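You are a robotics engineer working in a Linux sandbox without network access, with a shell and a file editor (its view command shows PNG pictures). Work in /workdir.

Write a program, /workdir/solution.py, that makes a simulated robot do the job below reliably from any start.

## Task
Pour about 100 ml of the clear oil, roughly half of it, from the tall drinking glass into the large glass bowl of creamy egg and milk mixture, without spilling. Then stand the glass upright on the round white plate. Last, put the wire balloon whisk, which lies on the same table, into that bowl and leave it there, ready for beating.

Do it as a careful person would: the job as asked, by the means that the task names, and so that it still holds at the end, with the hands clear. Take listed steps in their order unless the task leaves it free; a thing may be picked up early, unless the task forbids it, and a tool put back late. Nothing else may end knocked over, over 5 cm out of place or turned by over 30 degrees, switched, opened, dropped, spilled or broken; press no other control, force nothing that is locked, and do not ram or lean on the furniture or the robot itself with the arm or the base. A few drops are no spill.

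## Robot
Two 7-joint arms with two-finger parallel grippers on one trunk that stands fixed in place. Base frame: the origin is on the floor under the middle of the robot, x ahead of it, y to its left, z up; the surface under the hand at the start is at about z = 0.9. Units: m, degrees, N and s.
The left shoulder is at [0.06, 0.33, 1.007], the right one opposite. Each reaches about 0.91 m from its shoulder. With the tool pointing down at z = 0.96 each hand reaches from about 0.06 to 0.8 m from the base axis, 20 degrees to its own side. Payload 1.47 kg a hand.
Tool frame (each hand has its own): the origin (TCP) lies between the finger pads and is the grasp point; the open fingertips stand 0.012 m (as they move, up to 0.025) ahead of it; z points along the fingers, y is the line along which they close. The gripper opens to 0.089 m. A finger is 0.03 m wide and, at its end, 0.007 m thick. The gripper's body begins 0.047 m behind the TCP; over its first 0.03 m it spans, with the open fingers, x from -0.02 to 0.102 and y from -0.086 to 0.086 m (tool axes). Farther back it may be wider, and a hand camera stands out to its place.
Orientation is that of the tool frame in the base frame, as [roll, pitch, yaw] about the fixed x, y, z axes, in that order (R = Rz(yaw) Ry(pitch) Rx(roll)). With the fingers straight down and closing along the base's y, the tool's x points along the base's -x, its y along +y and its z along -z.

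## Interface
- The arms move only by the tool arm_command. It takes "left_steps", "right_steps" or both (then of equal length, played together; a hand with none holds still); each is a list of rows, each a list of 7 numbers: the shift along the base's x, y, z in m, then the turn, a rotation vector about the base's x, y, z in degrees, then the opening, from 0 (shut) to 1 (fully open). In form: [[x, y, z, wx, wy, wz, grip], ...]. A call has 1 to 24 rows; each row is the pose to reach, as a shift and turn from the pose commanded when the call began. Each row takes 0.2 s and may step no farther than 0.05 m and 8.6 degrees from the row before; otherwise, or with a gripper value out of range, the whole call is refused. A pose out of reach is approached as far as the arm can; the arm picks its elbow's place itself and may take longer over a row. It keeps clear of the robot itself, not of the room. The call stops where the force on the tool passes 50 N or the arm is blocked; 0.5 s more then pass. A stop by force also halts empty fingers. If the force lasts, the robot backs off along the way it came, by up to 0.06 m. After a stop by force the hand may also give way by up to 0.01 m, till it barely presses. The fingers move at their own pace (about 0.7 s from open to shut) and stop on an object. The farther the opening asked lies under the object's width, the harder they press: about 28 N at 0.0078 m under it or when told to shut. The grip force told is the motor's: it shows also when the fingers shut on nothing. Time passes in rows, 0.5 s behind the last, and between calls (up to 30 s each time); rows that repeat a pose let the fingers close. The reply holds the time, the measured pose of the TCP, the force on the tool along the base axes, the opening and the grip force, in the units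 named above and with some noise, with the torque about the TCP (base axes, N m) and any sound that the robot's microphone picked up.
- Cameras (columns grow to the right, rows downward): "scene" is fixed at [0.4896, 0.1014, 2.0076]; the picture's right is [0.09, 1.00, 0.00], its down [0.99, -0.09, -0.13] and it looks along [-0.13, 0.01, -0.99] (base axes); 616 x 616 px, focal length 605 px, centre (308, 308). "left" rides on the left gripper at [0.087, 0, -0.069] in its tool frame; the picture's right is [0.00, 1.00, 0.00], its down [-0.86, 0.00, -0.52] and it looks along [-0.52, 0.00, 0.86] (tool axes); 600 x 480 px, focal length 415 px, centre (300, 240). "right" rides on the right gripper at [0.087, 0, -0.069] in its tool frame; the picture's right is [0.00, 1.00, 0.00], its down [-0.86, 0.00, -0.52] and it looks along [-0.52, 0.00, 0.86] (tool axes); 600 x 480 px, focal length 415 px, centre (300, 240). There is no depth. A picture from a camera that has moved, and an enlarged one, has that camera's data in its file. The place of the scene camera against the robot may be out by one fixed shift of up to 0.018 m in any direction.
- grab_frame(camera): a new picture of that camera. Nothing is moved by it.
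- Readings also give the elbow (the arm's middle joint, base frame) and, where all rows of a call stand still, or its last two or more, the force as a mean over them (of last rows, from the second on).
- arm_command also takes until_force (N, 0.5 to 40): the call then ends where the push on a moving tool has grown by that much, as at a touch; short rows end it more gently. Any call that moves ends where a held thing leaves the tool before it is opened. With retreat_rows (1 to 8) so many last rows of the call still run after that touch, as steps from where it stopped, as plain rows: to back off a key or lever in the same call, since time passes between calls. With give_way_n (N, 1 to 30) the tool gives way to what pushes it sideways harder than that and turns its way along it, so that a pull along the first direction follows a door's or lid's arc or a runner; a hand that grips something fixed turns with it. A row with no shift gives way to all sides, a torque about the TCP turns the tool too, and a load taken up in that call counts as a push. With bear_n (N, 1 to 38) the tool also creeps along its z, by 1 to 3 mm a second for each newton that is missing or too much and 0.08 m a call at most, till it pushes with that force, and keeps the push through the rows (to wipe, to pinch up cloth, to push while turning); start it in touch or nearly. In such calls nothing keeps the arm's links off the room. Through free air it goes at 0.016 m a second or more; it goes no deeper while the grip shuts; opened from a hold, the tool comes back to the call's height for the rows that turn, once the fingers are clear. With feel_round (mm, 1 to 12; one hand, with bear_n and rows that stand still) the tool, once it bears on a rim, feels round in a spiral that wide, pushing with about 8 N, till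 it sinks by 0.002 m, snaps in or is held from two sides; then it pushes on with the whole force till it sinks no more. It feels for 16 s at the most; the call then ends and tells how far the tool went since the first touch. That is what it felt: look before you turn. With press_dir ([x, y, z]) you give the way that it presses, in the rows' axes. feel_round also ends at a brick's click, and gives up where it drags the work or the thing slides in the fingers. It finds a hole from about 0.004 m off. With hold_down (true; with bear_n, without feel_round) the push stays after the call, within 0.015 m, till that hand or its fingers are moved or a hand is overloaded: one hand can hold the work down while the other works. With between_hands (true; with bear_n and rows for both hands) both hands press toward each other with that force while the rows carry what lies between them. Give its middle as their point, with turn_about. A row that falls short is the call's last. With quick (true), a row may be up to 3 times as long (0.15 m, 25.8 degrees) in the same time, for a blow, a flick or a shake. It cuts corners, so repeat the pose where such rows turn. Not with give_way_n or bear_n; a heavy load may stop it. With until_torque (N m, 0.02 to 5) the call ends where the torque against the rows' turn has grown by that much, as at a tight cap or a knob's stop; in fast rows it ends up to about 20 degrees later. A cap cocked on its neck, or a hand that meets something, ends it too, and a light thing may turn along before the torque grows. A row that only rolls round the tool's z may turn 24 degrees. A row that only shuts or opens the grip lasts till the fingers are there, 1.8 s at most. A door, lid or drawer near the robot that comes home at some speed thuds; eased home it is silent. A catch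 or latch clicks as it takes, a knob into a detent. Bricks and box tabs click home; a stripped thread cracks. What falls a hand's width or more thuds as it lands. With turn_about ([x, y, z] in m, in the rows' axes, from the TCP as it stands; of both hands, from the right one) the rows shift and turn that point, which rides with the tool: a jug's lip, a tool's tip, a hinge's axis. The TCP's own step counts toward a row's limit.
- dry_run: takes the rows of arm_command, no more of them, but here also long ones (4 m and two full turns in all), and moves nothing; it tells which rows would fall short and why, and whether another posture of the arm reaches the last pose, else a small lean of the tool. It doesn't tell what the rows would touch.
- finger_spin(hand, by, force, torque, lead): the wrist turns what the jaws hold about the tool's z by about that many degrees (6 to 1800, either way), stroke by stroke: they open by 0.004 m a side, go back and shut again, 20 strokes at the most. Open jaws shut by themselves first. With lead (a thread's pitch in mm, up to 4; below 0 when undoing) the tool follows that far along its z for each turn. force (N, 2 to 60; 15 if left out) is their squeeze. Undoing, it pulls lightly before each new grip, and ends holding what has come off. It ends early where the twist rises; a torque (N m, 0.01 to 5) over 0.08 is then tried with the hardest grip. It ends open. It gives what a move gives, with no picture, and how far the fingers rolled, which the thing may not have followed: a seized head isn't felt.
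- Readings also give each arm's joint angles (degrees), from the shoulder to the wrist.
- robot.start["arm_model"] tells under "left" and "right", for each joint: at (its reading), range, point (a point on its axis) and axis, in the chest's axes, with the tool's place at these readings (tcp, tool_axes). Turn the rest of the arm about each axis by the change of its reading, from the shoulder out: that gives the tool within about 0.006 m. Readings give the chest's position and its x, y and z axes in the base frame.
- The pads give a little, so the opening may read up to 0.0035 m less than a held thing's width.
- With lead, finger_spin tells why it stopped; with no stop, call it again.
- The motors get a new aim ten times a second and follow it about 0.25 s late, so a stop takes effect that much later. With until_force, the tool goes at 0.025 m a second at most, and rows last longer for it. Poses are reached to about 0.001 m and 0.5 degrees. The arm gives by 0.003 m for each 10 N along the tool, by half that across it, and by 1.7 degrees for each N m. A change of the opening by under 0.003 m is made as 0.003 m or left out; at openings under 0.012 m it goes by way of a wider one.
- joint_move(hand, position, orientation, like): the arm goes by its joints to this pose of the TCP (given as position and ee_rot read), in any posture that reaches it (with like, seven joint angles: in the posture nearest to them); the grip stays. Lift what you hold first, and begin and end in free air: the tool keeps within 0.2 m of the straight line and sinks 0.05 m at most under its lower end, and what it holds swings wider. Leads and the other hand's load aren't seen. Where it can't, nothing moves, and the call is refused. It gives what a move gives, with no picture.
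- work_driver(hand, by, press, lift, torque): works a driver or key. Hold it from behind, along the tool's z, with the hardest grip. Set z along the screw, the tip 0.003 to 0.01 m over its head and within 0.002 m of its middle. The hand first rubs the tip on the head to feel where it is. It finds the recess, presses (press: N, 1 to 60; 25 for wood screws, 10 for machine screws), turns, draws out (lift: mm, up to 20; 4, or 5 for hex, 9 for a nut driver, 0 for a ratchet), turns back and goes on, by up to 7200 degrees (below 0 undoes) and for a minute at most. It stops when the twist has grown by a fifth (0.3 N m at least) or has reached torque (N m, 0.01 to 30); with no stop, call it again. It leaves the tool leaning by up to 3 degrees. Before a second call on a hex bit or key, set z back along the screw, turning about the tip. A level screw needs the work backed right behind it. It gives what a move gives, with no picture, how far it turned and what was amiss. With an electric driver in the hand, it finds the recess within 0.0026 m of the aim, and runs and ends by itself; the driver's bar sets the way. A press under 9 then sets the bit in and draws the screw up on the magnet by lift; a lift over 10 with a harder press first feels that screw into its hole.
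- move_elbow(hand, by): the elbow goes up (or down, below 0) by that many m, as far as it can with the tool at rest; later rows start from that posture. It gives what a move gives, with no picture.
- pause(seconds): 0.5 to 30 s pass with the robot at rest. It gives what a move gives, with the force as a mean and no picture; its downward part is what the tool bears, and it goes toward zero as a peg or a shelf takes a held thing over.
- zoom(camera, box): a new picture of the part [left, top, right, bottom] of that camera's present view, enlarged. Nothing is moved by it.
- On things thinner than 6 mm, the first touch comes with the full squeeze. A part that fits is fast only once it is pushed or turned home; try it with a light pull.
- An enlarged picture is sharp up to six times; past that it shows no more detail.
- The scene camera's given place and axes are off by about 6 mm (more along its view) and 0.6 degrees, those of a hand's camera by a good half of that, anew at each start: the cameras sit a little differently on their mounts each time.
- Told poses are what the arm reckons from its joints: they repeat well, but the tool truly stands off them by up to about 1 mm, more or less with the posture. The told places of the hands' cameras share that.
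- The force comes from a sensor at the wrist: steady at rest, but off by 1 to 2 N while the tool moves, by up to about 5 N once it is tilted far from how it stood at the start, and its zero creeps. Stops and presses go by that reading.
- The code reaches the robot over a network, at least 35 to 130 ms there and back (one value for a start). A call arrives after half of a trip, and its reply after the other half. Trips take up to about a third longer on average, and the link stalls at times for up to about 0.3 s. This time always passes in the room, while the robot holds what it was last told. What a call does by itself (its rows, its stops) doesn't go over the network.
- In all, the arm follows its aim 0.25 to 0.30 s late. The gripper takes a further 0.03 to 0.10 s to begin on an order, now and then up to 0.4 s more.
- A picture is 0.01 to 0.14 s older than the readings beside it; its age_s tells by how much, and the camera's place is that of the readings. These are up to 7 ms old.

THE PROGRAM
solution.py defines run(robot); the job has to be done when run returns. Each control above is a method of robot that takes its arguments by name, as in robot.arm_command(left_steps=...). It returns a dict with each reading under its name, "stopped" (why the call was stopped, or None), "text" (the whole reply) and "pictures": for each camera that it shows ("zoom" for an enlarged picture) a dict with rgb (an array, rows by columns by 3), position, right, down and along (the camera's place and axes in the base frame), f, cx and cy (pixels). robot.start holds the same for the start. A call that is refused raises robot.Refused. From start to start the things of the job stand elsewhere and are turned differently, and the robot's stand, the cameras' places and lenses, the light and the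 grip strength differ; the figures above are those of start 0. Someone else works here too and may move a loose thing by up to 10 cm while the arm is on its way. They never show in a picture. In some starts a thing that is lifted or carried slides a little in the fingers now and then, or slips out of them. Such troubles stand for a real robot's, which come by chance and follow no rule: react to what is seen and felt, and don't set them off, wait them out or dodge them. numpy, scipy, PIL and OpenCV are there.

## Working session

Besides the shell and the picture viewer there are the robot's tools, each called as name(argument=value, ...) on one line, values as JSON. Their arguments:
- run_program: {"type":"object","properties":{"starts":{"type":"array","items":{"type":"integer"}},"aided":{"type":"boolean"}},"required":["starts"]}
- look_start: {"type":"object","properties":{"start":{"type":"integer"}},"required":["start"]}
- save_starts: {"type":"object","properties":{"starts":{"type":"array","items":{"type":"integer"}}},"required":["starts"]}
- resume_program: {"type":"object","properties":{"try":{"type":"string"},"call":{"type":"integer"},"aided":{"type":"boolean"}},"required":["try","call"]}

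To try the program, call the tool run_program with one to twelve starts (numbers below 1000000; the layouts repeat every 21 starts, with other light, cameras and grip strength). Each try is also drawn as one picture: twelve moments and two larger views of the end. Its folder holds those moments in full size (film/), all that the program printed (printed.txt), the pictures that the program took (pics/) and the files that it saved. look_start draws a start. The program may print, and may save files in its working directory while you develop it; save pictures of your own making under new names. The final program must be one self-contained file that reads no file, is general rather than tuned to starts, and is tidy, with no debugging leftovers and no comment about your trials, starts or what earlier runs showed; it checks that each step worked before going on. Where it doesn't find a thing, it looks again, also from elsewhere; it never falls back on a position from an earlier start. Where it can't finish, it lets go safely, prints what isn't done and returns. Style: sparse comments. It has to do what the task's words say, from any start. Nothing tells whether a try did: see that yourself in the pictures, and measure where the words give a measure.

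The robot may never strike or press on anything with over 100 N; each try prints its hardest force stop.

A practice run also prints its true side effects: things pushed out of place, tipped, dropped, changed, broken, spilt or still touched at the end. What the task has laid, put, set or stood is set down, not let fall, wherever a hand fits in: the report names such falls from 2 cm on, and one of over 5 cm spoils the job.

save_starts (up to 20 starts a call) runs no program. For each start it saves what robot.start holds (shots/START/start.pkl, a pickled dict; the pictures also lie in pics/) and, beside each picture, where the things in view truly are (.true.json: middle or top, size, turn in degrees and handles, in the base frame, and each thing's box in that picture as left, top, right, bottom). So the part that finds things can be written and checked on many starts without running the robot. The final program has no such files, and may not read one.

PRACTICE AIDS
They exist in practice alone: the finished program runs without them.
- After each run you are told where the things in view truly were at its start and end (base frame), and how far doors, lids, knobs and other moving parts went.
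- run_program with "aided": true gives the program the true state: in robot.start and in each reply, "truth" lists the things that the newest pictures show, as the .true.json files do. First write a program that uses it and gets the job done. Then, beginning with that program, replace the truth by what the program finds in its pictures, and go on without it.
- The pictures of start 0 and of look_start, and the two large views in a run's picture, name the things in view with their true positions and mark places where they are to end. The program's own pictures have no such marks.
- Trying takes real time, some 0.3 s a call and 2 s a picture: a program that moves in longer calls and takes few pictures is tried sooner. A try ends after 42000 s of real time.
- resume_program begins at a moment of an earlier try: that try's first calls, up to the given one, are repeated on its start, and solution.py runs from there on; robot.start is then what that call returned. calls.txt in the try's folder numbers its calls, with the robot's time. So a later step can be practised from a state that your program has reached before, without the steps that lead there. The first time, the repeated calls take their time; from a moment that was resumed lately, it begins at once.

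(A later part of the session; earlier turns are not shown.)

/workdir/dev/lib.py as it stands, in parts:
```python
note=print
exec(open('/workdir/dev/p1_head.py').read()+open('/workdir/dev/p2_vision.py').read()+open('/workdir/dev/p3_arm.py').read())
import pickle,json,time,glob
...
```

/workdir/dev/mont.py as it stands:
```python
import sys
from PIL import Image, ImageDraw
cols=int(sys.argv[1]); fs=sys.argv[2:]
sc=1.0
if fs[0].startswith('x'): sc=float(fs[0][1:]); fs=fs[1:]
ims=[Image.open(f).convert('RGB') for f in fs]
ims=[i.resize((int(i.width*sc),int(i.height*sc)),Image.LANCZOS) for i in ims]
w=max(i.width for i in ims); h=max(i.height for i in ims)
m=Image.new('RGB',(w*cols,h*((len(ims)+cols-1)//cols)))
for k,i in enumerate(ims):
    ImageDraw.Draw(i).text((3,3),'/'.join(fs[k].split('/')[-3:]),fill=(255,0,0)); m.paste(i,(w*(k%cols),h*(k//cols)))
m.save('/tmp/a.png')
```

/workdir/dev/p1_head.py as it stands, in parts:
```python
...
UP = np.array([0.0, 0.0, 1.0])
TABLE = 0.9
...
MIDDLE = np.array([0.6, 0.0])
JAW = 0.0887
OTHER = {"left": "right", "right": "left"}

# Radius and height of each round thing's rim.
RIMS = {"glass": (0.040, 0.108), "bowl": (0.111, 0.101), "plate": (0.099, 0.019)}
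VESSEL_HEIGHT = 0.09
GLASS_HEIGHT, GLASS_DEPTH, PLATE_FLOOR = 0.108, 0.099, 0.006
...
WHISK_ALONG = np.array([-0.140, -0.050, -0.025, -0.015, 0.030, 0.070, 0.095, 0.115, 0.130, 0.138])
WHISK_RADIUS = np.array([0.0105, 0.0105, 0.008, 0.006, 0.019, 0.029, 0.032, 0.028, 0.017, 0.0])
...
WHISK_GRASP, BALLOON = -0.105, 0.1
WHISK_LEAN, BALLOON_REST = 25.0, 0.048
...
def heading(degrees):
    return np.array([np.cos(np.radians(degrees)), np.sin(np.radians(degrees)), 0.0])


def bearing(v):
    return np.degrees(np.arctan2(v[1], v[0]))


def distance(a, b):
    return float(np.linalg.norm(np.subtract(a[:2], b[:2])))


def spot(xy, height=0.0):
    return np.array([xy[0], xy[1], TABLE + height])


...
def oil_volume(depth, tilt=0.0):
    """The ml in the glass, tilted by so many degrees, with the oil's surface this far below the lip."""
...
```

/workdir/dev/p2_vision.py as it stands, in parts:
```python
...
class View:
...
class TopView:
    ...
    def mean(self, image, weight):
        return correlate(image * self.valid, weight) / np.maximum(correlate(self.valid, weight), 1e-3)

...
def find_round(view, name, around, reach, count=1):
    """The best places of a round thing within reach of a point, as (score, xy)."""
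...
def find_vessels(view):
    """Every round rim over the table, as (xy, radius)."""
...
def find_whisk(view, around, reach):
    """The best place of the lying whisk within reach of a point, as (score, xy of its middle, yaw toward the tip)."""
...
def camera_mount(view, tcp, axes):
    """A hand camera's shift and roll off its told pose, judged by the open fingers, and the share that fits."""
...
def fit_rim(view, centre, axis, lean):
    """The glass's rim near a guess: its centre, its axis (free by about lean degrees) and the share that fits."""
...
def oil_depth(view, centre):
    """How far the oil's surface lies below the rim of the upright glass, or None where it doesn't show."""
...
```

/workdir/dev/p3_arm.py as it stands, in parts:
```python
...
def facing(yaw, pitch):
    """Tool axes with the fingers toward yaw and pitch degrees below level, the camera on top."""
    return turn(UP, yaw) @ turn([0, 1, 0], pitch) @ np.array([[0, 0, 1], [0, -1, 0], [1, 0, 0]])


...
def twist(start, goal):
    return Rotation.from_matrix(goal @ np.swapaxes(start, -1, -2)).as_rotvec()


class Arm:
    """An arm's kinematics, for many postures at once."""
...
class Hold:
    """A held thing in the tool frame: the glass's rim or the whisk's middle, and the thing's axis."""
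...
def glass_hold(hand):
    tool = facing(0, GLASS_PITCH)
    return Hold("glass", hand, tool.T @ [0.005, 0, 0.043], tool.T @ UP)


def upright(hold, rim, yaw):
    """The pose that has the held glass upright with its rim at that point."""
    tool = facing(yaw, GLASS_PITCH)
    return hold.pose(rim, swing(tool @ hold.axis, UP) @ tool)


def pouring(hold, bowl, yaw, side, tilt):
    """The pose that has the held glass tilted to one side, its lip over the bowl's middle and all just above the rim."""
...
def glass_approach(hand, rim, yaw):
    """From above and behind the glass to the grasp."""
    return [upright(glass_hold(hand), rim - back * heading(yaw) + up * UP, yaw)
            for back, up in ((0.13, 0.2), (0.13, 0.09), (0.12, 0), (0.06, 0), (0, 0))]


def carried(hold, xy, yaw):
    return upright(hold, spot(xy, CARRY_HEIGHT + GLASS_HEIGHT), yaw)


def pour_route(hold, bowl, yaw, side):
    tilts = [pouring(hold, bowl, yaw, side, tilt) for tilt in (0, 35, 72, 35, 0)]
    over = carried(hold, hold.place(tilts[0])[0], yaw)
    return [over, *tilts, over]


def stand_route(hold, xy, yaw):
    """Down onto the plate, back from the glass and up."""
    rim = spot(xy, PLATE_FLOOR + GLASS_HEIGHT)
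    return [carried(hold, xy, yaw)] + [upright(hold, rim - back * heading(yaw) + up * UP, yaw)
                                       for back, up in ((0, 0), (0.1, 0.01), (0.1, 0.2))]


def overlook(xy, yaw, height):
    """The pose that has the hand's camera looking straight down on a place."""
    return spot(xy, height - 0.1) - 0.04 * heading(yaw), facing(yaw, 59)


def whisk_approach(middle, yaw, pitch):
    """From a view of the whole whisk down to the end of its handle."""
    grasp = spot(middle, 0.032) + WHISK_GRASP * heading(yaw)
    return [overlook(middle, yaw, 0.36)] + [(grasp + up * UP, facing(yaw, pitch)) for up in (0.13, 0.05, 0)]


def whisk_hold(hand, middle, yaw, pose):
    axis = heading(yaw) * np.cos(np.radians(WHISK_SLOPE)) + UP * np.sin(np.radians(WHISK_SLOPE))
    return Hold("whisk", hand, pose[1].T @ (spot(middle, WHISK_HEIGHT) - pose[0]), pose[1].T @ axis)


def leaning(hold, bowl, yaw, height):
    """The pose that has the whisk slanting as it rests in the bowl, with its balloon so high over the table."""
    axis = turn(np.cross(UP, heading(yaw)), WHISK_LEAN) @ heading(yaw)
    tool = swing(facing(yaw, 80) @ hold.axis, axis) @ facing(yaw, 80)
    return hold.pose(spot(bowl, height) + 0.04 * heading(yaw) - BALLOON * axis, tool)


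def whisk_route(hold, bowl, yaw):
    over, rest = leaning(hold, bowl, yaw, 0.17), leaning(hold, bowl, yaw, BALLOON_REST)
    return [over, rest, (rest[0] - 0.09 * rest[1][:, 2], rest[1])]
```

```bash
cd /workdir; cat > dev/p4_rig.py <<'E'


# ---------------------------------------------------------------- the robot

class Trouble(Exception):
    pass


class Rig:
    def __init__(self, robot):
        self.robot = robot
        self.state = dict(robot.start)
        self.arms = {hand: Arm(robot.start, hand) for hand in OTHER}
        self.rest = {hand: self.joints(hand) for hand in OTHER}
        self.grip = dict.fromkeys(OTHER, 1.0)
        self.mounts = {camera: np.zeros(4) for camera in ("scene", *OTHER)}
        self.mount_fit = dict.fromkeys(OTHER, 0.4)

    def call(self, control, **arguments):
        try:
            reply = getattr(self.robot, control)(**arguments)
        except self.robot.Refused as refusal:
            raise Trouble(f"{control} was refused: {refusal}") from None
        self.state.update(reply)
        return reply

    def pose(self, hand):
        return (np.array(self.state[hand + "_position"]),
                Rotation.from_euler("xyz", self.state[hand + "_ee_rot"], degrees=True).as_matrix())

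    def joints(self, hand):
        return self.state[hand + "_joint angles"]

    def opening(self, hand):
        return self.state[hand + "_opening"]

    def look(self, camera):
        picture = self.call("grab_frame", camera=camera)["pictures"][camera]
        if camera != "scene" and self.mount_fit[camera] < 0.9 and self.opening(camera) > JAW - 0.0005:
            mount, share = camera_mount(View(picture), *self.pose(camera))
            note("mount", camera, mount, share)
            if share > self.mount_fit[camera]:
                self.mounts[camera], self.mount_fit[camera] = mount, share
        return View(picture, self.mounts[camera])

    def drive(self, hand, poses, step, rate, **options):
        """Go straight from pose to pose by rows of at most step m and rate degrees. Gives why it stopped, if it did."""
        path = [self.pose(hand)]
        for place, tool in poses:
            start, axes = path[-1]
            spin = twist(axes, tool)
            count = int(max(np.linalg.norm(place - start) / step, np.degrees(np.linalg.norm(spin)) / rate)) + 1
            path += [(start + share * (place - start), Rotation.from_rotvec(share * spin).as_matrix() @ axes)
                     for share in np.arange(1, count + 1) / count]
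        for at in range(0, len(path) - 1, 24):
            start, axes = path[at]
            rows = [np.r_[place - start, np.degrees(twist(axes, tool)), self.grip[hand]].tolist()
                    for place, tool in path[at + 1:at + 25]]
            stopped = self.call("arm_command", **{hand + "_steps": rows}, **options)["stopped"]
            if stopped:
                return stopped
        return None

    def move(self, hand, *poses, step=0.03, rate=5.0):
        stopped = self.drive(hand, poses, step, rate)
        if stopped:
            raise Trouble(stopped)
        place, tool = self.pose(hand)
        note("at", hand, place, self.joints(hand), "miss", place - poses[-1][0], np.degrees(twist(tool, poses[-1][1])))
        if np.linalg.norm(place - poses[-1][0]) > 0.008 or np.linalg.norm(twist(tool, poses[-1][1])) > 0.05:
            raise Trouble(f"the {hand} hand fell short of its aim")

    def lower(self, hand, depth, force):
        """Go down till the tool touches. Gives whether it did."""
        place, tool = self.pose(hand)
        stopped = self.drive(hand, [(place - depth * UP, tool)], 0.0025, 1.0, until_force=force)
        note("lower", stopped, self.pose(hand)[0], self.state[hand + "_ft_force"])
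        return bool(stopped)

    def jump(self, hand, pose, posture):
        angles = Rotation.from_matrix(pose[1]).as_euler("xyz", degrees=True)
        stopped = self.call("joint_move", hand=hand, position=pose[0].tolist(), orientation=angles.tolist(),
                            like=[float(angle) for angle in posture])["stopped"]
        note("jump", hand, self.joints(hand), np.round(posture))
        if stopped:
            raise Trouble(stopped)

    def set_grip(self, hand, grip):
        self.grip[hand] = grip
        self.call("arm_command", **{hand + "_steps": [[0, 0, 0, 0, 0, 0, grip]] * 4})

    def park(self, hand):
        """Take an empty hand back from what it is at, up, and out of the way."""
        place, tool = self.pose(hand)
        if distance(place, PARKING[hand]) < 0.02 and place[2] > TABLE + 0.3:
            return
        if place[2] < TABLE + 0.16:
            place = place - 0.09 * tool[:, 2]
            self.drive(hand, [(place, tool)], 0.015, 5.0)
        if place[2] < TABLE + 0.24:
            self.drive(hand, [(spot(place, 0.26), tool)], 0.03, 5.0)
        try:
            self.jump(hand, (PARKING[hand], facing(180, 90)), self.rest[hand])
        except Trouble:
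            self.drive(hand, [((place + PARKING[hand]) / 2 + 0.1 * UP, tool)], 0.04, 5.0)
            self.jump(hand, (PARKING[hand], facing(180, 90)), self.rest[hand])
        if self.grip[hand] < 1:
            self.set_grip(hand, 1.0)
E
cat > dev/p5_job.py <<'E'


# ---------------------------------------------------------------- the job

class Job:
    def __init__(self, robot):
        self.rig = Rig(robot)
        self.places = {}
        self.whisk_yaw = 0.0
        self.vessels = None
        self.hold = None
        self.full = None
        self.tilt = 0.0
        self.poured = 0.0

    # Finding things

    def spot_in(self, view, name, around, reach, least=None):
        """Note where a thing is if the picture shows it. Gives whether it does."""
        if name == "whisk":
            score, xy, yaw = find_whisk(view, around, reach)
        else:
            (score, xy), yaw = find_round(view, name, around, reach)[0], None
        note("spot", name, round(score, 2), xy, yaw)
        if score < (least or SURE[name]):
            return False
        self.places[name] = xy
        if yaw is not None:
            self.whisk_yaw = yaw
        return True

    def free_hands(self):
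        return [hand for hand in OTHER if not self.hold or self.hold.hand != hand]

    def locate(self, name):
        for camera in ("scene", *self.free_hands(), "scene"):
            if self.spot_in(self.rig.look(camera), name, MIDDLE, 0.7):
                return
        for hand in self.free_hands():
            try:
                for xy in ((0.45, 0.4), (0.6, 0.35), (0.5, 0.08)):
                    xy = np.array(xy) * [1, np.sign(PARKING[hand][1])]
                    plans = self.plan(hand, [[[overlook(xy, 0, 0.42)]]], jump=True)
                    if plans:
                        self.rig.jump(hand, overlook(xy, 0, 0.42), plans[0][1])
                        if self.spot_in(self.rig.look(hand), name, xy, 0.3):
                            return
            finally:
                self.rig.park(hand)
        raise Trouble(f"the {name} was not found")

    def survey(self, *names):
        for hand in self.free_hands():
            self.rig.park(hand)
        if self.vessels is None:
            self.learn_table()
        for name in names:
            self.locate(name)

    def learn_table(self):
        """Line the scene camera up with the hands' cameras, and note the vessels that aren't part of the job."""
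        scene, *close = views = [self.rig.look(camera) for camera in ("scene", *OTHER)]
        known, shifts = [], []
        for name in RIMS:
            score, rough = find_round(scene, name, MIDDLE, 0.7)[0]
            if score > SURE[name]:
                known.append(rough)
                seen = [find_round(view, name, rough, 0.045)[0] for view in close]
                note("learn", name, round(score, 2), rough, [(round(s, 2), xy - rough) for s, xy in seen])
                shifts += [xy - rough for score, xy in seen if score > SURE[name]]
        if shifts:
            self.rig.mounts["scene"][:3] = scene.axes.T @ np.r_[np.median(shifts, axis=0), 0]
        self.vessels = [(*xy, radius + 0.01, TABLE + VESSEL_HEIGHT + 0.01) for view in views
                        for xy, radius in find_vessels(view) if all(distance(xy, at) > 0.09 for at in known)]
        note("vessels", np.round(self.vessels, 3))
        self.spot_in(self.rig.look("scene"), "whisk", MIDDLE, 0.7)

    def has_moved(self, name, hand):
        """Look again at a thing that the hand is over. Gives whether it has left the place it was thought to be at."""
        before = self.places[name]
        if not any(self.spot_in(self.rig.look(camera), name, before, 0.13, 0.5 * SURE[name])
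                   for camera in ("scene", OTHER[hand], hand)):
            raise Trouble(f"the {name} is no longer in sight")
        return distance(before, self.places[name]) > 0.015

    # Planning

    def plan(self, hand, stages, without=None, jump=False):
        far_side = PARKING[OTHER[hand]]
        obstacles = [(0, 0, 0.06, 2), (0.06, far_side[1], 0.12, 2), (*far_side[:2], 0.12, 2), *self.vessels]
        for name, xy in self.places.items():
            if name == without:
                continue
            if name == "whisk":
                obstacles += [(*(xy + along * heading(self.whisk_yaw)[:2]), radius + 0.01, TABLE + 2 * radius)
                              for along, radius in zip(WHISK_ALONG, WHISK_RADIUS)]
            else:
                obstacles.append((*xy, RIMS[name][0] + 0.003, TABLE + RIMS[name][1]))
        return self.rig.arms[hand].plan(self.rig.joints(hand), stages, np.array(obstacles), jump)

    def enter(self, name, options):
        """Bring a hand to the start of the best way to a thing. options(hand) lists (cost, posture, pose, choice)."""
        for hand in sorted(OTHER, key=lambda hand: distance(PARKING[hand], self.places[name] - [0, 0.1])):
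            for cost, posture, pose, choice in sorted(options(hand), key=lambda option: option[0])[:20]:
                try:
                    self.rig.jump(hand, pose, posture)
                    note("enter", name, hand, cost, choice)
                    return hand, choice
                except Trouble as trouble:
                    note("no entry", trouble)
                    if self.rig.state["stopped"]:
                        raise
        raise Trouble(f"no safe way to the {name} was found")

    def best(self, choices, routes, *onward):
        """The choice whose route suits the holding arm best."""
        plans = self.plan(self.hold.hand, [routes, *onward], without=self.hold.name)
        if not plans:
            raise Trouble(f"no safe way on with the {self.hold.name} was found")
        note("best", plans[0][0], choices[plans[0][2][0]])
        return choices[plans[0][2][0]]

    def pour_routes(self, hold):
        return [pour_route(hold, self.places["bowl"], yaw, side) for yaw, side in POURS]

    def stand_routes(self, hold):
        return [stand_route(hold, self.places["plate"], yaw) for yaw in YAWS]

    # Holding

    def still_held(self):
        return abs(self.rig.opening(self.hold.hand) - self.hold.width) < 0.008

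    def close_on(self, hold, grip, least, most):
        self.rig.set_grip(hold.hand, grip)
        hold.width = self.rig.opening(hold.hand)
        note("grip", hold.name, hold.width)
        if not least < hold.width < most:
            raise Trouble(f"the fingers missed the {hold.name}")
        self.hold = hold

    def let_go(self, grip):
        self.rig.set_grip(self.hold.hand, grip)
        self.hold = None

    def check_glass(self):
        """See how the glass sits in the fingers now. Gives the picture."""
        hold = self.hold
        view = self.rig.look(hold.hand)
        if not self.still_held():
            raise Trouble("the glass has left the fingers")
        tcp, tool = pose = self.rig.pose(hold.hand)
        rim, axis, share = fit_rim(view, *hold.place(pose), 5.0)
        note("held glass", tool.T @ (rim - tcp), tool.T @ axis, round(share, 2), self.rig.opening(hold.hand))
        if share > 0.5:
            hold.point = tool.T @ (rim - tcp)
            if np.linalg.norm(tool.T @ axis - hold.axis) > np.radians(2):
                hold.axis = tool.T @ axis
        return view

    # The glass

    def take_glass(self, *onward):
        self.survey("glass", "bowl", "plate")
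        rim = spot(self.places["glass"], GLASS_HEIGHT)

        def options(hand):
            hold = glass_hold(hand)
            routes = [glass_approach(hand, rim, yaw) + [carried(hold, rim, yaw)] for yaw in YAWS]
            plans = self.plan(hand, [routes, *(stage(hold) for stage in onward)], without="glass", jump=True)
            return [(cost, posture, routes[picks[0]][0], YAWS[picks[0]]) for cost, posture, picks in plans]

        hand, yaw = self.enter("glass", options)
        depths = []
        for station in range(5):
            if station:
                self.rig.move(hand, glass_approach(hand, rim, yaw)[station], step=0.02)
            view = self.rig.look(hand)
            if station == 0 and self.spot_in(view, "glass", rim, 0.03):
                rim = spot(self.places["glass"], GLASS_HEIGHT)
            seen, _, share = fit_rim(view, rim, UP, 0.2)
            note("rim", station, seen, round(share, 2))
            if share < 0.5 or distance(seen, rim) > (0.005 if station == 4 else 0.015) or abs(seen[2] - rim[2]) > 0.012:
                raise Trouble("the glass is not where it was")
            rim = seen
            if station >= 2:
                depths.append(oil_depth(view, rim))
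        tcp, tool = self.rig.pose(hand)
        self.close_on(Hold("glass", hand, tool.T @ (rim - tcp), tool.T @ UP), 0.5, 0.068, 0.083)
        self.places["glass"] = rim[:2]
        if self.full is None:
            depths = [depth for depth in depths if depth]
            self.full = oil_volume(np.median(depths)) if depths else 2 * WANTED
            note("FULL", self.full)
        self.rig.move(hand, (tcp + 0.02 * UP, tool), step=0.007)
        self.check_glass()
        self.rig.move(hand, carried(self.hold, rim, yaw), step=0.02)

    def bring_over_bowl(self):
        """Carry the glass to the bowl and tilt it to just short of pouring. Gives the yaw and side of the pour."""
        hold = self.hold
        for _ in range(4):
            self.check_glass()
            yaw, side = self.best(POURS, self.pour_routes(hold), self.stand_routes(hold))
            over, level, tilted = pour_route(hold, self.places["bowl"], yaw, side)[:3]
            self.rig.move(hold.hand, over, step=0.02, rate=4.0)
            if self.has_moved("bowl", hold.hand):
                continue
            self.check_glass()
            weigh(self, "before")
            self.tip(yaw, side, 0, 30, 2.5)
            if not self.has_moved("bowl", hold.hand):
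                return yaw, side
            self.rig.move(hold.hand, over, step=0.01, rate=2.5)
        raise Trouble("the bowl keeps moving")

    def tip(self, yaw, side, start, end, rate):
        tilts = np.linspace(start, end, int(abs(end - start) / rate) + 2)
        self.rig.move(self.hold.hand, *(pouring(self.hold, self.places["bowl"], yaw, side, tilt) for tilt in tilts), step=0.01)

    def pour_oil(self):
        if not self.hold:
            self.take_glass(self.pour_routes, self.stand_routes)
        tilts = np.arange(40, 85, 0.2)
        for _ in range(4):
            if self.tilt:
                self.measure_pour()
                if self.poured > WANTED - 10:
                    return
            yaw, side = self.bring_over_bowl()
            keeps = oil_kept(self.tilt) - (WANTED - self.poured) if self.tilt else self.full - WANTED
            self.tilt = min(tilts, key=lambda tilt: abs(oil_kept(tilt) - keeps))
            brim = min(tilts, key=lambda tilt: abs(oil_kept(tilt) - (self.full - self.poured)))
            self.tip(yaw, side, 30, brim - 4, 1.5)
            self.check_glass()
            self.tip(yaw, side, brim - 4, self.tilt, 0.6)
            self.rig.call("pause", seconds=6)
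            snapshot(self, "pour")
            self.tip(yaw, side, self.tilt, 40, 1.5)
            self.rig.call("pause", seconds=2)
            self.tip(yaw, side, 40, 0, 2.5)
            self.rig.move(self.hold.hand, pour_route(self.hold, self.places["bowl"], yaw, side)[-1], step=0.01)
            weigh(self, "after")
        raise Trouble("too little oil came out")

    def measure_pour(self):
        view = self.check_glass()
        depth = oil_depth(view, self.hold.place(self.rig.pose(self.hold.hand))[0])
        self.poured = self.full - (oil_volume(depth) if depth else oil_kept(self.tilt))
        note("POURED", self.poured, "tilt", self.tilt, "model", self.full - oil_kept(self.tilt))

    def stand_glass(self):
        if not self.hold:
            self.take_glass(self.stand_routes)
        hold, rig = self.hold, self.rig
        hand = hold.hand
        self.has_moved("plate", hand)
        for _ in range(4):
            self.check_glass()
            yaw = self.best(YAWS, self.stand_routes(hold))
            over = carried(hold, self.places["plate"], yaw)
            rig.move(hand, over, step=0.02, rate=4.0)
            if self.has_moved("plate", hand):
                continue
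            self.check_glass()
            rim = spot(self.places["plate"], PLATE_FLOOR + GLASS_HEIGHT)
            rig.move(hand, upright(hold, rim + 0.025 * UP, yaw), step=0.015)
            if not self.has_moved("plate", hand):
                break
            rig.move(hand, over, step=0.02)
        else:
            raise Trouble("the plate keeps moving")
        self.check_glass()
        rig.move(hand, upright(hold, rim + 0.015 * UP, yaw), step=0.01)
        touched = rig.lower(hand, 0.025, 3)
        stands = hold.place(rig.pose(hand))[0]
        note("stands", stands)
        if not touched or abs(stands[2] - rim[2]) > 0.006:
            raise Trouble("the glass did not meet the plate where it should")
        self.let_go(1.0)
        self.places["glass"] = stands[:2]
        tcp, tool = rig.pose(hand)
        back = tcp - 0.1 * heading(yaw) + 0.01 * UP
        rig.move(hand, (back, tool), step=0.012)
        view = rig.look(hand)
        rim, axis, share = fit_rim(view, stands, UP, 3.0)
        note("stood", rim, axis, share, "FINAL", self.full - oil_volume(oil_depth(view, rim) or 0))
        rig.move(hand, (back + 0.2 * UP, tool))
        self.survey("plate", "glass")
        if share < 0.5 or axis[2] < np.cos(np.radians(6)) or distance(self.places["glass"], self.places["plate"]) > 0.04:
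            raise Trouble("the glass does not stand on the plate's middle")

    # The whisk

    def whisk_routes(self, hold):
        return [whisk_route(hold, self.places["bowl"], yaw) for yaw in YAWS]

    def take_whisk(self):
        self.survey("whisk", "bowl")

        def options(hand):
            found = []
            for pitch in (38, 45, 52, 60, 68, 75):
                route = whisk_approach(self.places["whisk"], self.whisk_yaw, pitch)
                hold = whisk_hold(hand, self.places["whisk"], self.whisk_yaw, route[-1])
                route.append((route[-1][0] + 0.15 * UP, route[-1][1]))
                plans = self.plan(hand, [[route], self.whisk_routes(hold)], without="whisk", jump=True)
                found += [(cost, posture, route[0], pitch) for cost, posture, _ in plans[:2]]
            return found

        hand, pitch = self.enter("whisk", options)
        for station in range(1, 4):
            before = self.places["whisk"]
            if station < 3:
                if not self.spot_in(self.rig.look(hand), "whisk", before, 0.12) or distance(before, self.places["whisk"]) > 0.03:
                    raise Trouble("the whisk is not where it was")
            else:
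                self.rig.look(hand)
            self.rig.grip[hand] = 0.7
            self.rig.move(hand, whisk_approach(self.places["whisk"], self.whisk_yaw, pitch)[station], step=(0.03, 0.02, 0.008)[station - 1])
        self.rig.look(hand)
        tcp, tool = pose = self.rig.pose(hand)
        self.close_on(whisk_hold(hand, self.places["whisk"], self.whisk_yaw, pose), 0.0, 0.016, 0.026)
        self.rig.look(hand)
        self.rig.move(hand, (tcp + 0.15 * UP, tool), step=0.02)
        self.rig.look(hand)

    def leave_whisk(self):
        if not self.hold:
            self.take_whisk()
        hold, rig = self.hold, self.rig
        hand = hold.hand
        for _ in range(4):
            yaw = self.best(YAWS, self.whisk_routes(hold))
            rig.move(hand, whisk_route(hold, self.places["bowl"], yaw)[0], step=0.025, rate=4.0)
            if not self.has_moved("bowl", hand):
                break
        else:
            raise Trouble("the bowl keeps moving")
        rig.look(hand)
        rig.move(hand, leaning(hold, self.places["bowl"], yaw, BALLOON_REST + 0.03), step=0.012)
        touched = rig.lower(hand, 0.05, 2)
        rig.look(hand)
        middle, axis = hold.place(rig.pose(hand))
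        note("balloon", middle + BALLOON * axis - spot(self.places["bowl"]), touched)
        self.let_go(0.5)
        tcp, tool = rig.pose(hand)
        rig.move(hand, (tcp - 0.09 * tool[:, 2], tool), step=0.015)
        rig.look(hand)
        rig.park(hand)
        rig.look(hand)
        rig.look("scene")

    # Getting out of trouble

    def recover(self):
        if self.hold and not self.still_held():
            self.hold = None
        if self.hold:
            pose = self.rig.pose(self.hold.hand)
            point = self.hold.place(pose)[0]
            if self.hold.name == "glass":
                self.rig.move(self.hold.hand, carried(self.hold, point, bearing(pose[1][:, 2])), step=0.015, rate=3.0)
            else:
                self.rig.move(self.hold.hand, (pose[0] + max(0, TABLE + 0.2 - point[2]) * UP, pose[1]), step=0.015)
        for hand in self.free_hands():
            if self.rig.grip[hand] < 1:
                self.rig.set_grip(hand, 1.0)
            self.rig.park(hand)


def run(robot):
    job = Job(robot)
    for step in (job.pour_oil, job.stand_glass, job.leave_whisk):
        for attempt in range(5):
            try:
                if attempt:
                    job.recover()
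                step()
                break
            except Trouble as trouble:
                print(f"{step.__name__}: {trouble}")
        else:
            print("not done", step.__name__)
            return
E
python3 - <<'E'
p='/workdir/dev/p1_head.py'; s=open(p).read()
s=s.replace('''OTHER = {"left": "right", "right": "left"}
''','''WANTED = 100.0
OTHER = {"left": "right", "right": "left"}
PARKING = {"left": np.array([0.22, 0.33, 1.28]), "right": np.array([0.22, -0.33, 1.28])}
YAWS = range(-105, 106, 15)
POURS = list(product(YAWS, (1, -1)))
# The least score at which a thing counts as seen.
SURE = {"glass": 0.5, "bowl": 0.5, "plate": 0.5, "whisk": 0.22}
''')
s+='''def oil_kept(tilt):
    """The ml that stay in the glass at this tilt; the oil stands a little over the lip before it runs."""
    return oil_volume(-0.0025, tilt)


'''
open(p,'w').write(s)
E
cat > dev/debug.py <<'E'


np.set_printoptions(precision=4, suppress=True, linewidth=220)
_R = []
_N = {'drinking glass': 'glass', 'large glass mixing bowl': 'bowl', 'side plate': 'plate', 'balloon whisk': 'whisk'}
_T = {}
def note(*a):
    print('  [%s]' % (_R[0].state.get('time') if _R else ''), *a)
_call = Rig.call
def _logged(self, control, **k):
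    _R[:] = [self]
    r = _call(self, control, **k)
    for t in r.get('truth') or []:
        n = _N.get(t['name'])
        if n:
            c = np.array(t['centre'])
            if n not in _T or np.linalg.norm(c - _T[n]) > 0.004:
                _T[n] = c
                note('      TRUE', n, c, {k: v for k, v in t.items() if k in ('yaw', 'tilt', 'turn', 'yaw_deg', 'tilt_deg')})
    return r
Rig.call = _logged
WEIGH = 12
def weigh(job, what):
    if not WEIGH:
        return
    h = job.hold.hand; out = []
    for i in range(WEIGH):
        r = job.rig.call('arm_command', **{h + '_steps': [[0, 0, 0.002, 0, 0, 0, job.rig.grip[h]]] + [[0] * 6 + [job.rig.grip[h]]] * 4})
        out.append(r[h + '_mean force'][2])
    note('WEIGHT', what, np.mean(out).round(3), (np.std(out) / len(out) ** .5).round(3))
def snapshot(job, what):
    job.rig.look(job.hold.hand); job.rig.look(OTHER[job.hold.hand])
E
cat > dev/build.sh <<'E'
#!/bin/bash
cd /workdir/dev
cat p1_head.py p2_vision.py p3_arm.py p4_rig.py p5_job.py debug.py > ../solution.py
python3 -m py_compile ../solution.py && wc -l ../solution.py
E
chmod +x dev/build.sh; dev/build.sh; python3 -c "
import json;print([t for t in json.load(open('/workdir/shots/0/pics/000_scene.true.json'))['things'] if 'whisk' in t['name']])"
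```

```text
1065 ../solution.py
[{'name': 'balloon whisk', 'centre': [0.451, 0.43, 0.922], 'size': [0.281, 0.066, 0.063], 'yaw': 0.0, 'tilt': 5, 'foot_top_z': [0.878, 0.967], 'box': [471, 274, 516, 427]}]
```

run_program(starts=[0], aided=true)

```text
start 0: the program ran to its end; ended at 136 s after 90 calls; force stops 0; side effects: oil glass is still touched; picture: runs/008_start0/film.png
truly, at the start (base frame, m): drinking glass middle [0.55, -0.07, 0.954], turned -90.0 degrees; large glass mixing bowl middle [0.6, 0.15, 0.952], turned -90.0 degrees; side plate middle [0.43, -0.21, 0.91], turned -90.0 degrees; balloon whisk middle [0.451, 0.43, 0.922], turned 0.0 degrees
truly, at the end (base frame, m): drinking glass middle [0.433, -0.21, 1.089], turned -121.0 degrees; large glass mixing bowl middle [0.6, 0.15, 0.952], turned -90.0 degrees; side plate middle [0.43, -0.21, 0.91], turned -90.0 degrees; balloon whisk middle [0.451, 0.43, 0.922], turned 0.0 degrees; glass flour bowl middle [0.69, -0.315, 0.945], turned -70.0 degrees; rubber spatula middle [0.68, -0.49, 0.906], turned 3.0 degrees
ss [ 0.0423  0.0021 -0.0052] [ 0.9681  0.0126 -0.2503] 0.98 0.0751
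  [124.2] oil_depth 0.06600000000000004 11.337583960556403 5.5071554220586165
  [124.2] POURED 93.55720579283593 tilt 64.80000000000035 model 100.44392773169515
  [124.2] spot plate 0.87 [ 0.432 -0.213] None
  [124.2] held glass [ 0.0424  0.0021 -0.0052] [ 0.9681  0.0125 -0.2504] 0.99 0.0751
  [124.2] best 1.123630761454728 -45
  [129.3]       TRUE glass [ 0.432 -0.211  1.089] {'yaw': -121.0, 'tilt': 1}
  [129.3] at right [ 0.4287 -0.2073  1.1004] [31.5, -21.7, 20.8, 139.4, -67.3, 84.2, 118.6] miss [-0.0005  0.     -0.0003] [-0.3098  0.3164 -0.0482]
  [129.3] spot plate 0.16 [ 0.4335 -0.2115] None
  [129.3] spot plate 0.0 [ 0.303 -0.228] None
  [129.3] spot plate 0.15 [ 0.468 -0.228] None
stand_glass: the plate is no longer in sight
  [130.6] at right [ 0.429  -0.2075  1.1004] [31.5, -21.6, 20.7, 139.3, -67.2, 84.3, 117.9] miss [ 0.0005  0.     -0.0003] [ 0.1365 -0.2721  0.1085]
  [130.6] spot plate 0.26 [ 0.4335 -0.2115] None
  [130.6] held glass [ 0.0427  0.0016 -0.0049] [ 0.9678  0.012  -0.2513] 0.86 0.0751
  [130.6] best 0.9898285481919677 -45
  [131.7] at right [ 0.4303 -0.2056  1.1012] [31.4, -21.1, 20.9, 138.8, -67.3, 84.4, 117.9] miss [0.0002 0.0003 0.0007] [ 0.1361 -0.2722 -0.0451]
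  [131.7] spot plate 0.23 [ 0.4335 -0.2115] None
  [131.7] spot plate 0.0 [ 0.3045 -0.2265] None
  [131.7] spot plate 0.15 [ 0.468 -0.228] None
stand_glass: the plate is no longer in sight
  [133.0] at right [ 0.4304 -0.2058  1.1003] [31.4, -21.3, 20.8, 139.1, -67.4, 84.1, 118.7] miss [-0.0001 -0.0003 -0.0002] [-0.346   0.2097 -0.1018]
  [133.0] spot plate 0.23 [ 0.4335 -0.2115] None
  [133.0] spot plate 0.0 [ 0.3045 -0.2265] None
  [133.0] spot plate 0.15 [ 0.468  -0.2265] None
stand_glass: the plate is no longer in sight
  [134.3] at right [ 0.4297 -0.2059  1.1003] [31.4, -21.2, 21.0, 139.2, -67.5, 84.5, 118.5] miss [-0.0005  0.0002 -0.0002] [0.1406 0.1422 0.0403]
  [134.3] spot plate 0.24 [ 0.4335 -0.2115] None
  [134.3] spot plate 0.0 [ 0.3045 -0.2265] None
  [134.3] spot plate 0.15 [ 0.4695 -0.228 ] None
stand_glass: the plate is no longer in sight
  [135.6] at right [ 0.4295 -0.2058  1.1003] [31.4, -21.2, 21.0, 139.2, -67.5, 84.5, 118.5] miss [-0.0001 -0.     -0.0002] [0.1408 0.142  0.0862]
  [135.6] spot plate 0.24 [ 0.4335 -0.2115] None
  [135.6] spot plate -0.0 [ 0.3045 -0.2265] None
  [135.6] spot plate 0.15 [ 0.468 -0.228] None
stand_glass: the plate is no longer in sight
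not done stand_glass
```

```bash
cd /workdir; cut -c1-200 runs/008_start0/printed.txt | head -110; ls runs/008_start0/pics/*.png | xargs -n1 basename | tr '\n' ' '
```

```text
  [2.2]       TRUE glass [ 0.55  -0.07   0.954] {'yaw': -90.0, 'tilt': 0}
  [2.2]       TRUE bowl [0.6   0.15  0.952] {'yaw': -90.0, 'tilt': 0}
  [2.2]       TRUE plate [ 0.43 -0.21  0.91] {'yaw': -90.0, 'tilt': 0}
  [2.2]       TRUE whisk [0.451 0.43  0.922] {'yaw': 0.0, 'tilt': 5}
  [2.2] jump left [45.1, -43.7, -13.0, 93.9, -11.7, 128.4, -151.9] [  54.  -17.  -10.   67.   -4.  129. -138.]
  [4.5] jump right [45.0, -43.8, -13.2, 93.9, -11.6, 128.4, -152.1] [  41.   -6.    5.   73.    0.  114. -133.]
  [4.5] mount left [-0.0034  0.0021  0.0039 -0.0787] 1.0
  [4.5] mount right [ 0.0007 -0.001  -0.0016 -0.2782] 1.0
  [4.5] learn glass 0.78 [ 0.5532 -0.0632] [(0.15, array([-0.0034, -0.0045])), (0.21, array([ 0.002 , -0.0357]))]
  [4.5] learn bowl 0.89 [0.6    0.1545] [(0.13, array([-0.003,  0.   ])), (0.14, array([-0.006 , -0.0075]))]
  [4.5] learn plate 0.88 [ 0.4365 -0.204 ] [(-0.0, array([-0.045,  0.   ])), (0.88, array([-0.0045, -0.009 ]))]
  [4.5] vessels [[ 0.695 -0.305  0.105  1.   ]
 [ 0.62  -0.32   0.08   1.   ]]
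  [4.5] spot whisk 0.35 [0.4494 0.4192] 0.0
  [4.5] spot glass 0.77 [ 0.5486 -0.0725] None
  [4.5] spot bowl 0.89 [0.5955 0.144 ] None
  [4.5] spot plate 0.88 [ 0.432  -0.2115] None
  [35.8] jump right [39.9, -20.5, 23.0, 129.6, -72.5, 69.8, 106.6] [ 40. -20.  23. 130. -73.  70. 107.]
  [35.8] enter glass right 3.4649911957124147 -15
  [35.8] spot glass 0.84 [ 0.55   -0.0704] None
  [35.8] rim 0 [ 0.5507 -0.0706  1.0058] 1.0
  [38.0] at right [ 0.4202 -0.0357  1.0512] [38.2, -11.6, 26.7, 137.9, -79.9, 69.5, 124.7] miss [-0.0001 -0.     -0.0016] [ 0.025  -0.0067 -0.0034]
  [38.0] rim 1 [ 0.5511 -0.071   1.0068] 1.0
  [39.7] at right [ 0.4308 -0.0381  0.9647] [37.1, 0.7, 27.7, 139.9, -88.3, 72.3, 139.0] miss [0.0005 0.0005 0.0009] [-0.025   0.0067 -0.0966]
  [39.7] rim 2 [ 0.5513 -0.0711  1.0074] 0.9
  [39.7] oil_depth 0.04150000000000002 12.0 6.369424438476562
  [41.3] at right [ 0.4891 -0.0542  0.9642] [32.3, 3.7, 23.0, 136.7, -95.9, 67.1, 138.4] miss [ 0.0006  0.     -0.0002] [ 0.0243 -0.11    0.1931]
  [41.3] rim 3 [ 0.5506 -0.0718  1.0076] 0.98
  [41.3] oil_depth 0.042500000000000024 11.675118001302083 5.693550957573785
  [42.9] at right [ 0.5455 -0.071   0.9651] [28.0, 7.4, 19.0, 132.0, -102.7, 62.2, 137.7] miss [-0.0002 -0.0005  0.0005] [ 0.0243 -0.11    0.1931]
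  [42.9] rim 4 [ 0.5503 -0.0717  1.0074] 0.98
  [42.9] oil_depth 0.03950000000000002 10.824102228338068 3.7664775295533994
  [44.8] grip glass 0.0751
  [44.8] FULL 204.31885771459923
  [46.0]       TRUE glass [ 0.55  -0.073  0.973] {'yaw': -91.0, 'tilt': 1}
  [46.0] at right [ 0.5455 -0.0714  0.9838] [27.6, 4.8, 18.9, 131.9, -101.2, 60.7, 135.2] miss [ 0.     -0.0004 -0.0013] [-0.0503  0.0135 -0.1931]
  [46.0] held glass [ 0.0422  0.0024 -0.0052] [ 0.9677  0.0132 -0.2517] 0.99 0.0751
  [48.0]       TRUE glass [ 0.55 -0.07  1.09] {'yaw': -91.0, 'tilt': 1}
  [48.0] at right [ 0.5451 -0.0682  1.1008] [26.9, -6.7, 18.2, 126.6, -89.4, 55.7, 116.5] miss [-0.     -0.0004 -0.0001] [-0.      0.      0.0931]
  [48.0] held glass [ 0.0425  0.0023 -0.0051] [ 0.968   0.0124 -0.2507] 0.95 0.0751
  [48.0] best 2.315775253368718 (0, -1)
  [51.1]       TRUE glass [0.595 0.106 1.089] {'yaw': -77.0, 'tilt': 0}
  [51.1] at right [0.5894 0.1065 1.1006] [32.0, 17.1, 22.4, 100.3, -97.2, 54.2, 111.2] miss [ 0.      0.0003 -0.0001] [0.3083 0.2035 0.2523]
  [51.1] spot bowl 0.64 [0.5955 0.144 ] None
  [51.1] held glass [ 0.0422  0.0026 -0.0051] [ 0.9679  0.0134 -0.2508] 0.98 0.0751
  [70.9] WEIGHT before -3.583 0.02
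  [74.5]       TRUE glass [0.595 0.085 1.081] {'yaw': -74.0, 'tilt': 29}
  [74.5] at right [0.5896 0.0907 1.0912] [34.9, 19.0, 21.4, 99.9, -96.2, 62.9, 83.7] miss [ 0.0002  0.0001 -0.0007] [-0.4118 -0.3123 -0.3348]
  [74.5] spot bowl 0.63 [0.5955 0.144 ] None
  [77.7]       TRUE glass [0.594 0.079 1.08 ] {'yaw': -71.0, 'tilt': 46}
  [77.7] at right [0.5892 0.088  1.0873] [37.6, 21.4, 20.5, 98.7, -97.7, 69.3, 69.3] miss [-0.0002  0.0002 -0.0001] [0.3177 0.0422 0.0532]
  [77.7] held glass [ 0.0421  0.0018 -0.0052] [ 0.9669  0.0134 -0.2548] 0.88 0.0751
  [85.7]       TRUE glass [0.595 0.079 1.089] {'yaw': -61.0, 'tilt': 64}
  [85.7] at right [0.5898 0.0895 1.094 ] [40.3, 23.7, 19.3, 96.7, -99.9, 74.8, 52.8] miss [ 0.0002 -0.0003  0.001 ] [-0.0553  0.0853  0.0319]
  [96.7]       TRUE glass [0.595 0.081 1.082] {'yaw': -73.0, 'tilt': 39}
  [96.7] at right [0.5894 0.0879 1.0902] [36.9, 20.3, 20.5, 99.1, -97.0, 67.1, 75.1] miss [-0.0002  0.0001 -0.0001] [-0.1752  0.2317  0.1122]
  [103.5]       TRUE glass [0.595 0.106 1.073] {'yaw': -76.0, 'tilt': 0}
  [103.5] at right [0.5901 0.1061 1.0844] [32.7, 17.8, 21.1, 101.5, -98.7, 53.3, 113.7] miss [ 0.0005  0.0003 -0.0006] [ 0.1042  0.001  -0.3207]
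  [104.5]       TRUE glass [0.594 0.106 1.091] {'yaw': -77.0, 'tilt': 0}
  [104.5] at right [0.5889 0.106  1.1018] [32.7, 16.8, 21.4, 100.4, -96.6, 53.6, 111.0] miss [-0.0007  0.0002  0.0008] [ 0.1837 -0.0986  0.1688]
  [124.2] WEIGHT after -2.606 0.026
  [124.2] held glass [ 0.0423  0.0021 -0.0052] [ 0.9681  0.0126 -0.2503] 0.98 0.0751
  [124.2] oil_depth 0.06600000000000004 11.337583960556403 5.5071554220586165
  [124.2] POURED 93.55720579283593 tilt 64.80000000000035 model 100.44392773169515
  [124.2] spot plate 0.87 [ 0.432 -0.213] None
  [124.2] held glass [ 0.0424  0.0021 -0.0052] [ 0.9681  0.0125 -0.2504] 0.99 0.0751
  [124.2] best 1.123630761454728 -45
  [129.3]       TRUE glass [ 0.432 -0.211  1.089] {'yaw': -121.0, 'tilt': 1}
  [129.3] at right [ 0.4287 -0.2073  1.1004] [31.5, -21.7, 20.8, 139.4, -67.3, 84.2, 118.6] miss [-0.0005  0.     -0.0003] [-0.3098  0.3164 -0.0482]
  [129.3] spot plate 0.16 [ 0.4335 -0.2115] None
  [129.3] spot plate 0.0 [ 0.303 -0.228] None
  [129.3] spot plate 0.15 [ 0.468 -0.228] None
stand_glass: the plate is no longer in sight
  [130.6] at right [ 0.429  -0.2075  1.1004] [31.5, -21.6, 20.7, 139.3, -67.2, 84.3, 117.9] miss [ 0.0005  0.     -0.0003] [ 0.1365 -0.2721  0.1085]
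  [130.6] spot plate 0.26 [ 0.4335 -0.2115] None
  [130.6] held glass [ 0.0427  0.0016 -0.0049] [ 0.9678  0.012  -0.2513] 0.86 0.0751
  [130.6] best 0.9898285481919677 -45
  [131.7] at right [ 0.4303 -0.2056  1.1012] [31.4, -21.1, 20.9, 138.8, -67.3, 84.4, 117.9] miss [0.0002 0.0003 0.0007] [ 0.1361 -0.2722 -0.0451]
  [131.7] spot plate 0.23 [ 0.4335 -0.2115] None
  [131.7] spot plate 0.0 [ 0.3045 -0.2265] None
  [131.7] spot plate 0.15 [ 0.468 -0.228] None
stand_glass: the plate is no longer in sight
  [133.0] at right [ 0.4304 -0.2058  1.1003] [31.4, -21.3, 20.8, 139.1, -67.4, 84.1, 118.7] miss [-0.0001 -0.0003 -0.0002] [-0.346   0.2097 -0.1018]
  [133.0] spot plate 0.23 [ 0.4335 -0.2115] None
  [133.0] spot plate 0.0 [ 0.3045 -0.2265] None
  [133.0] spot plate 0.15 [ 0.468  -0.2265] None
stand_glass: the plate is no longer in sight
  [134.3] at right [ 0.4297 -0.2059  1.1003] [31.4, -21.2, 21.0, 139.2, -67.5, 84.5, 118.5] miss [-0.0005  0.0002 -0.0002] [0.1406 0.1422 0.0403]
  [134.3] spot plate 0.24 [ 0.4335 -0.2115] None
  [134.3] spot plate 0.0 [ 0.3045 -0.2265] None
  [134.3] spot plate 0.15 [ 0.4695 -0.228 ] None
stand_glass: the plate is no longer in sight
  [135.6] at right [ 0.4295 -0.2058  1.1003] [31.4, -21.2, 21.0, 139.2, -67.5, 84.5, 118.5] miss [-0.0001 -0.     -0.0002] [0.1408 0.142  0.0862]
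  [135.6] spot plate 0.24 [ 0.4335 -0.2115] None
  [135.6] spot plate -0.0 [ 0.3045 -0.2265] None
  [135.6] spot plate 0.15 [ 0.468 -0.228] None
stand_glass: the plate is no longer in sight
not done stand_glass
000_left.png 000_right.png 000_scene.png 003_scene.png 004_left.png 005_right.png 006_scene.png 007_scene.png 008_scene.png 009_scene.png 012_right.png 014_right.png 016_right.png 019_right.png 021_right.png 024_right.png 027_right.png 029_scene.png 030_right.png 048_scene.png 050_right.png 056_right.png 057_left.png 079_right.png 080_scene.png 081_right.png 083_scene.png 084_left.png 085_right.png 087_scene.png 088_right.png 090_scene.png 091_left.png 092_right.png 094_scene.png 095_left.png 096_right.png 098_scene.png 099_left.png 100_right.png 102_scene.png 103_left.png 104_right.png 
```

View /workdir/runs/008_start0/film.png

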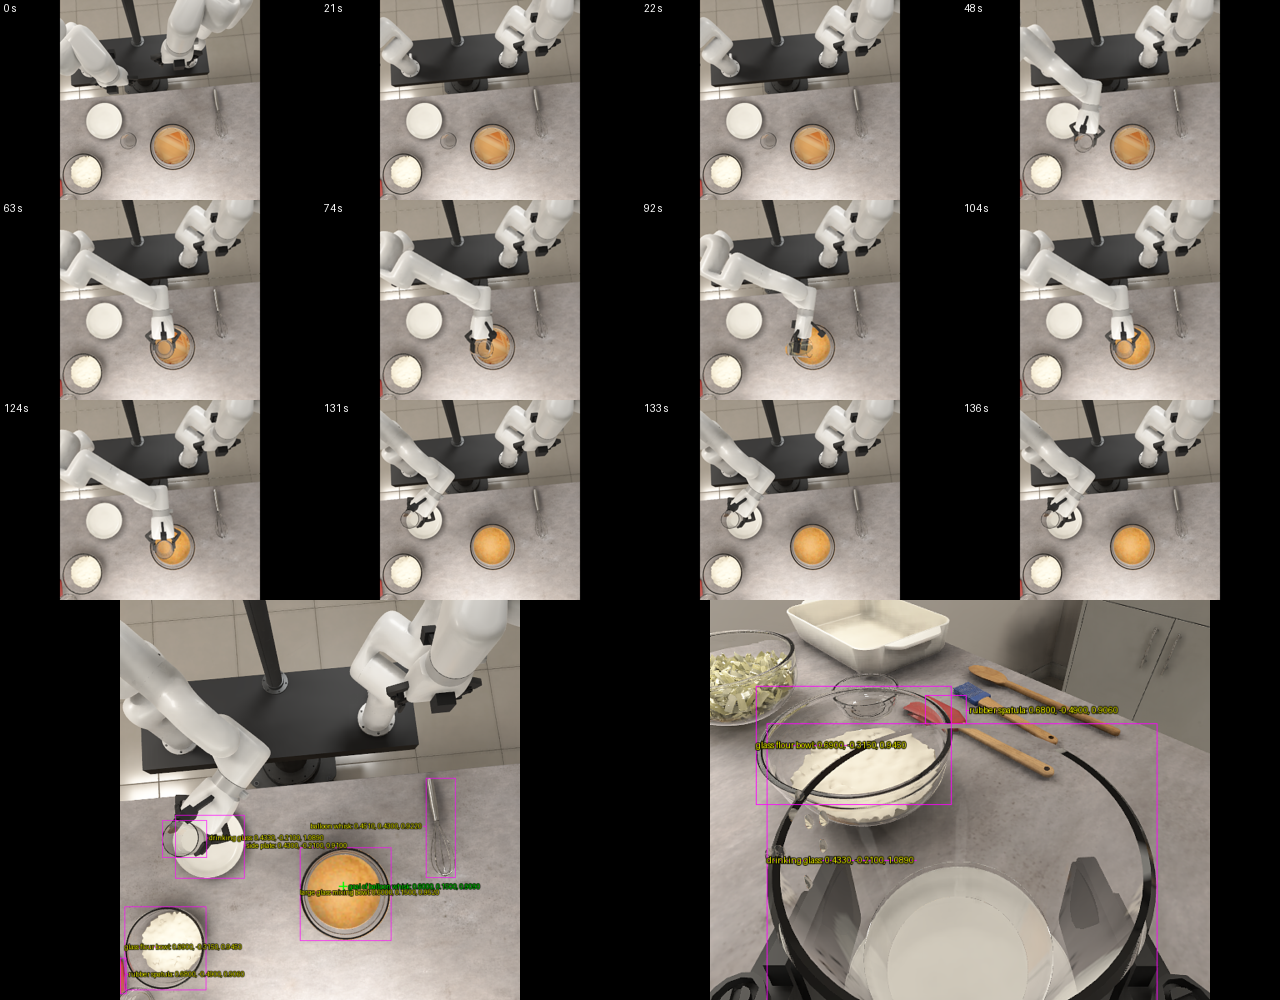

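```bash
cd /workdir; P=runs/008_start0/pics; python3 dev/mont.py 3 $P/004_left.png $P/005_right.png $P/083_scene.png $P/016_right.png $P/019_right.png $P/021_right.png $P/056_right.png $P/057_left.png $P/079_right.png
```

```text
(no output)
```

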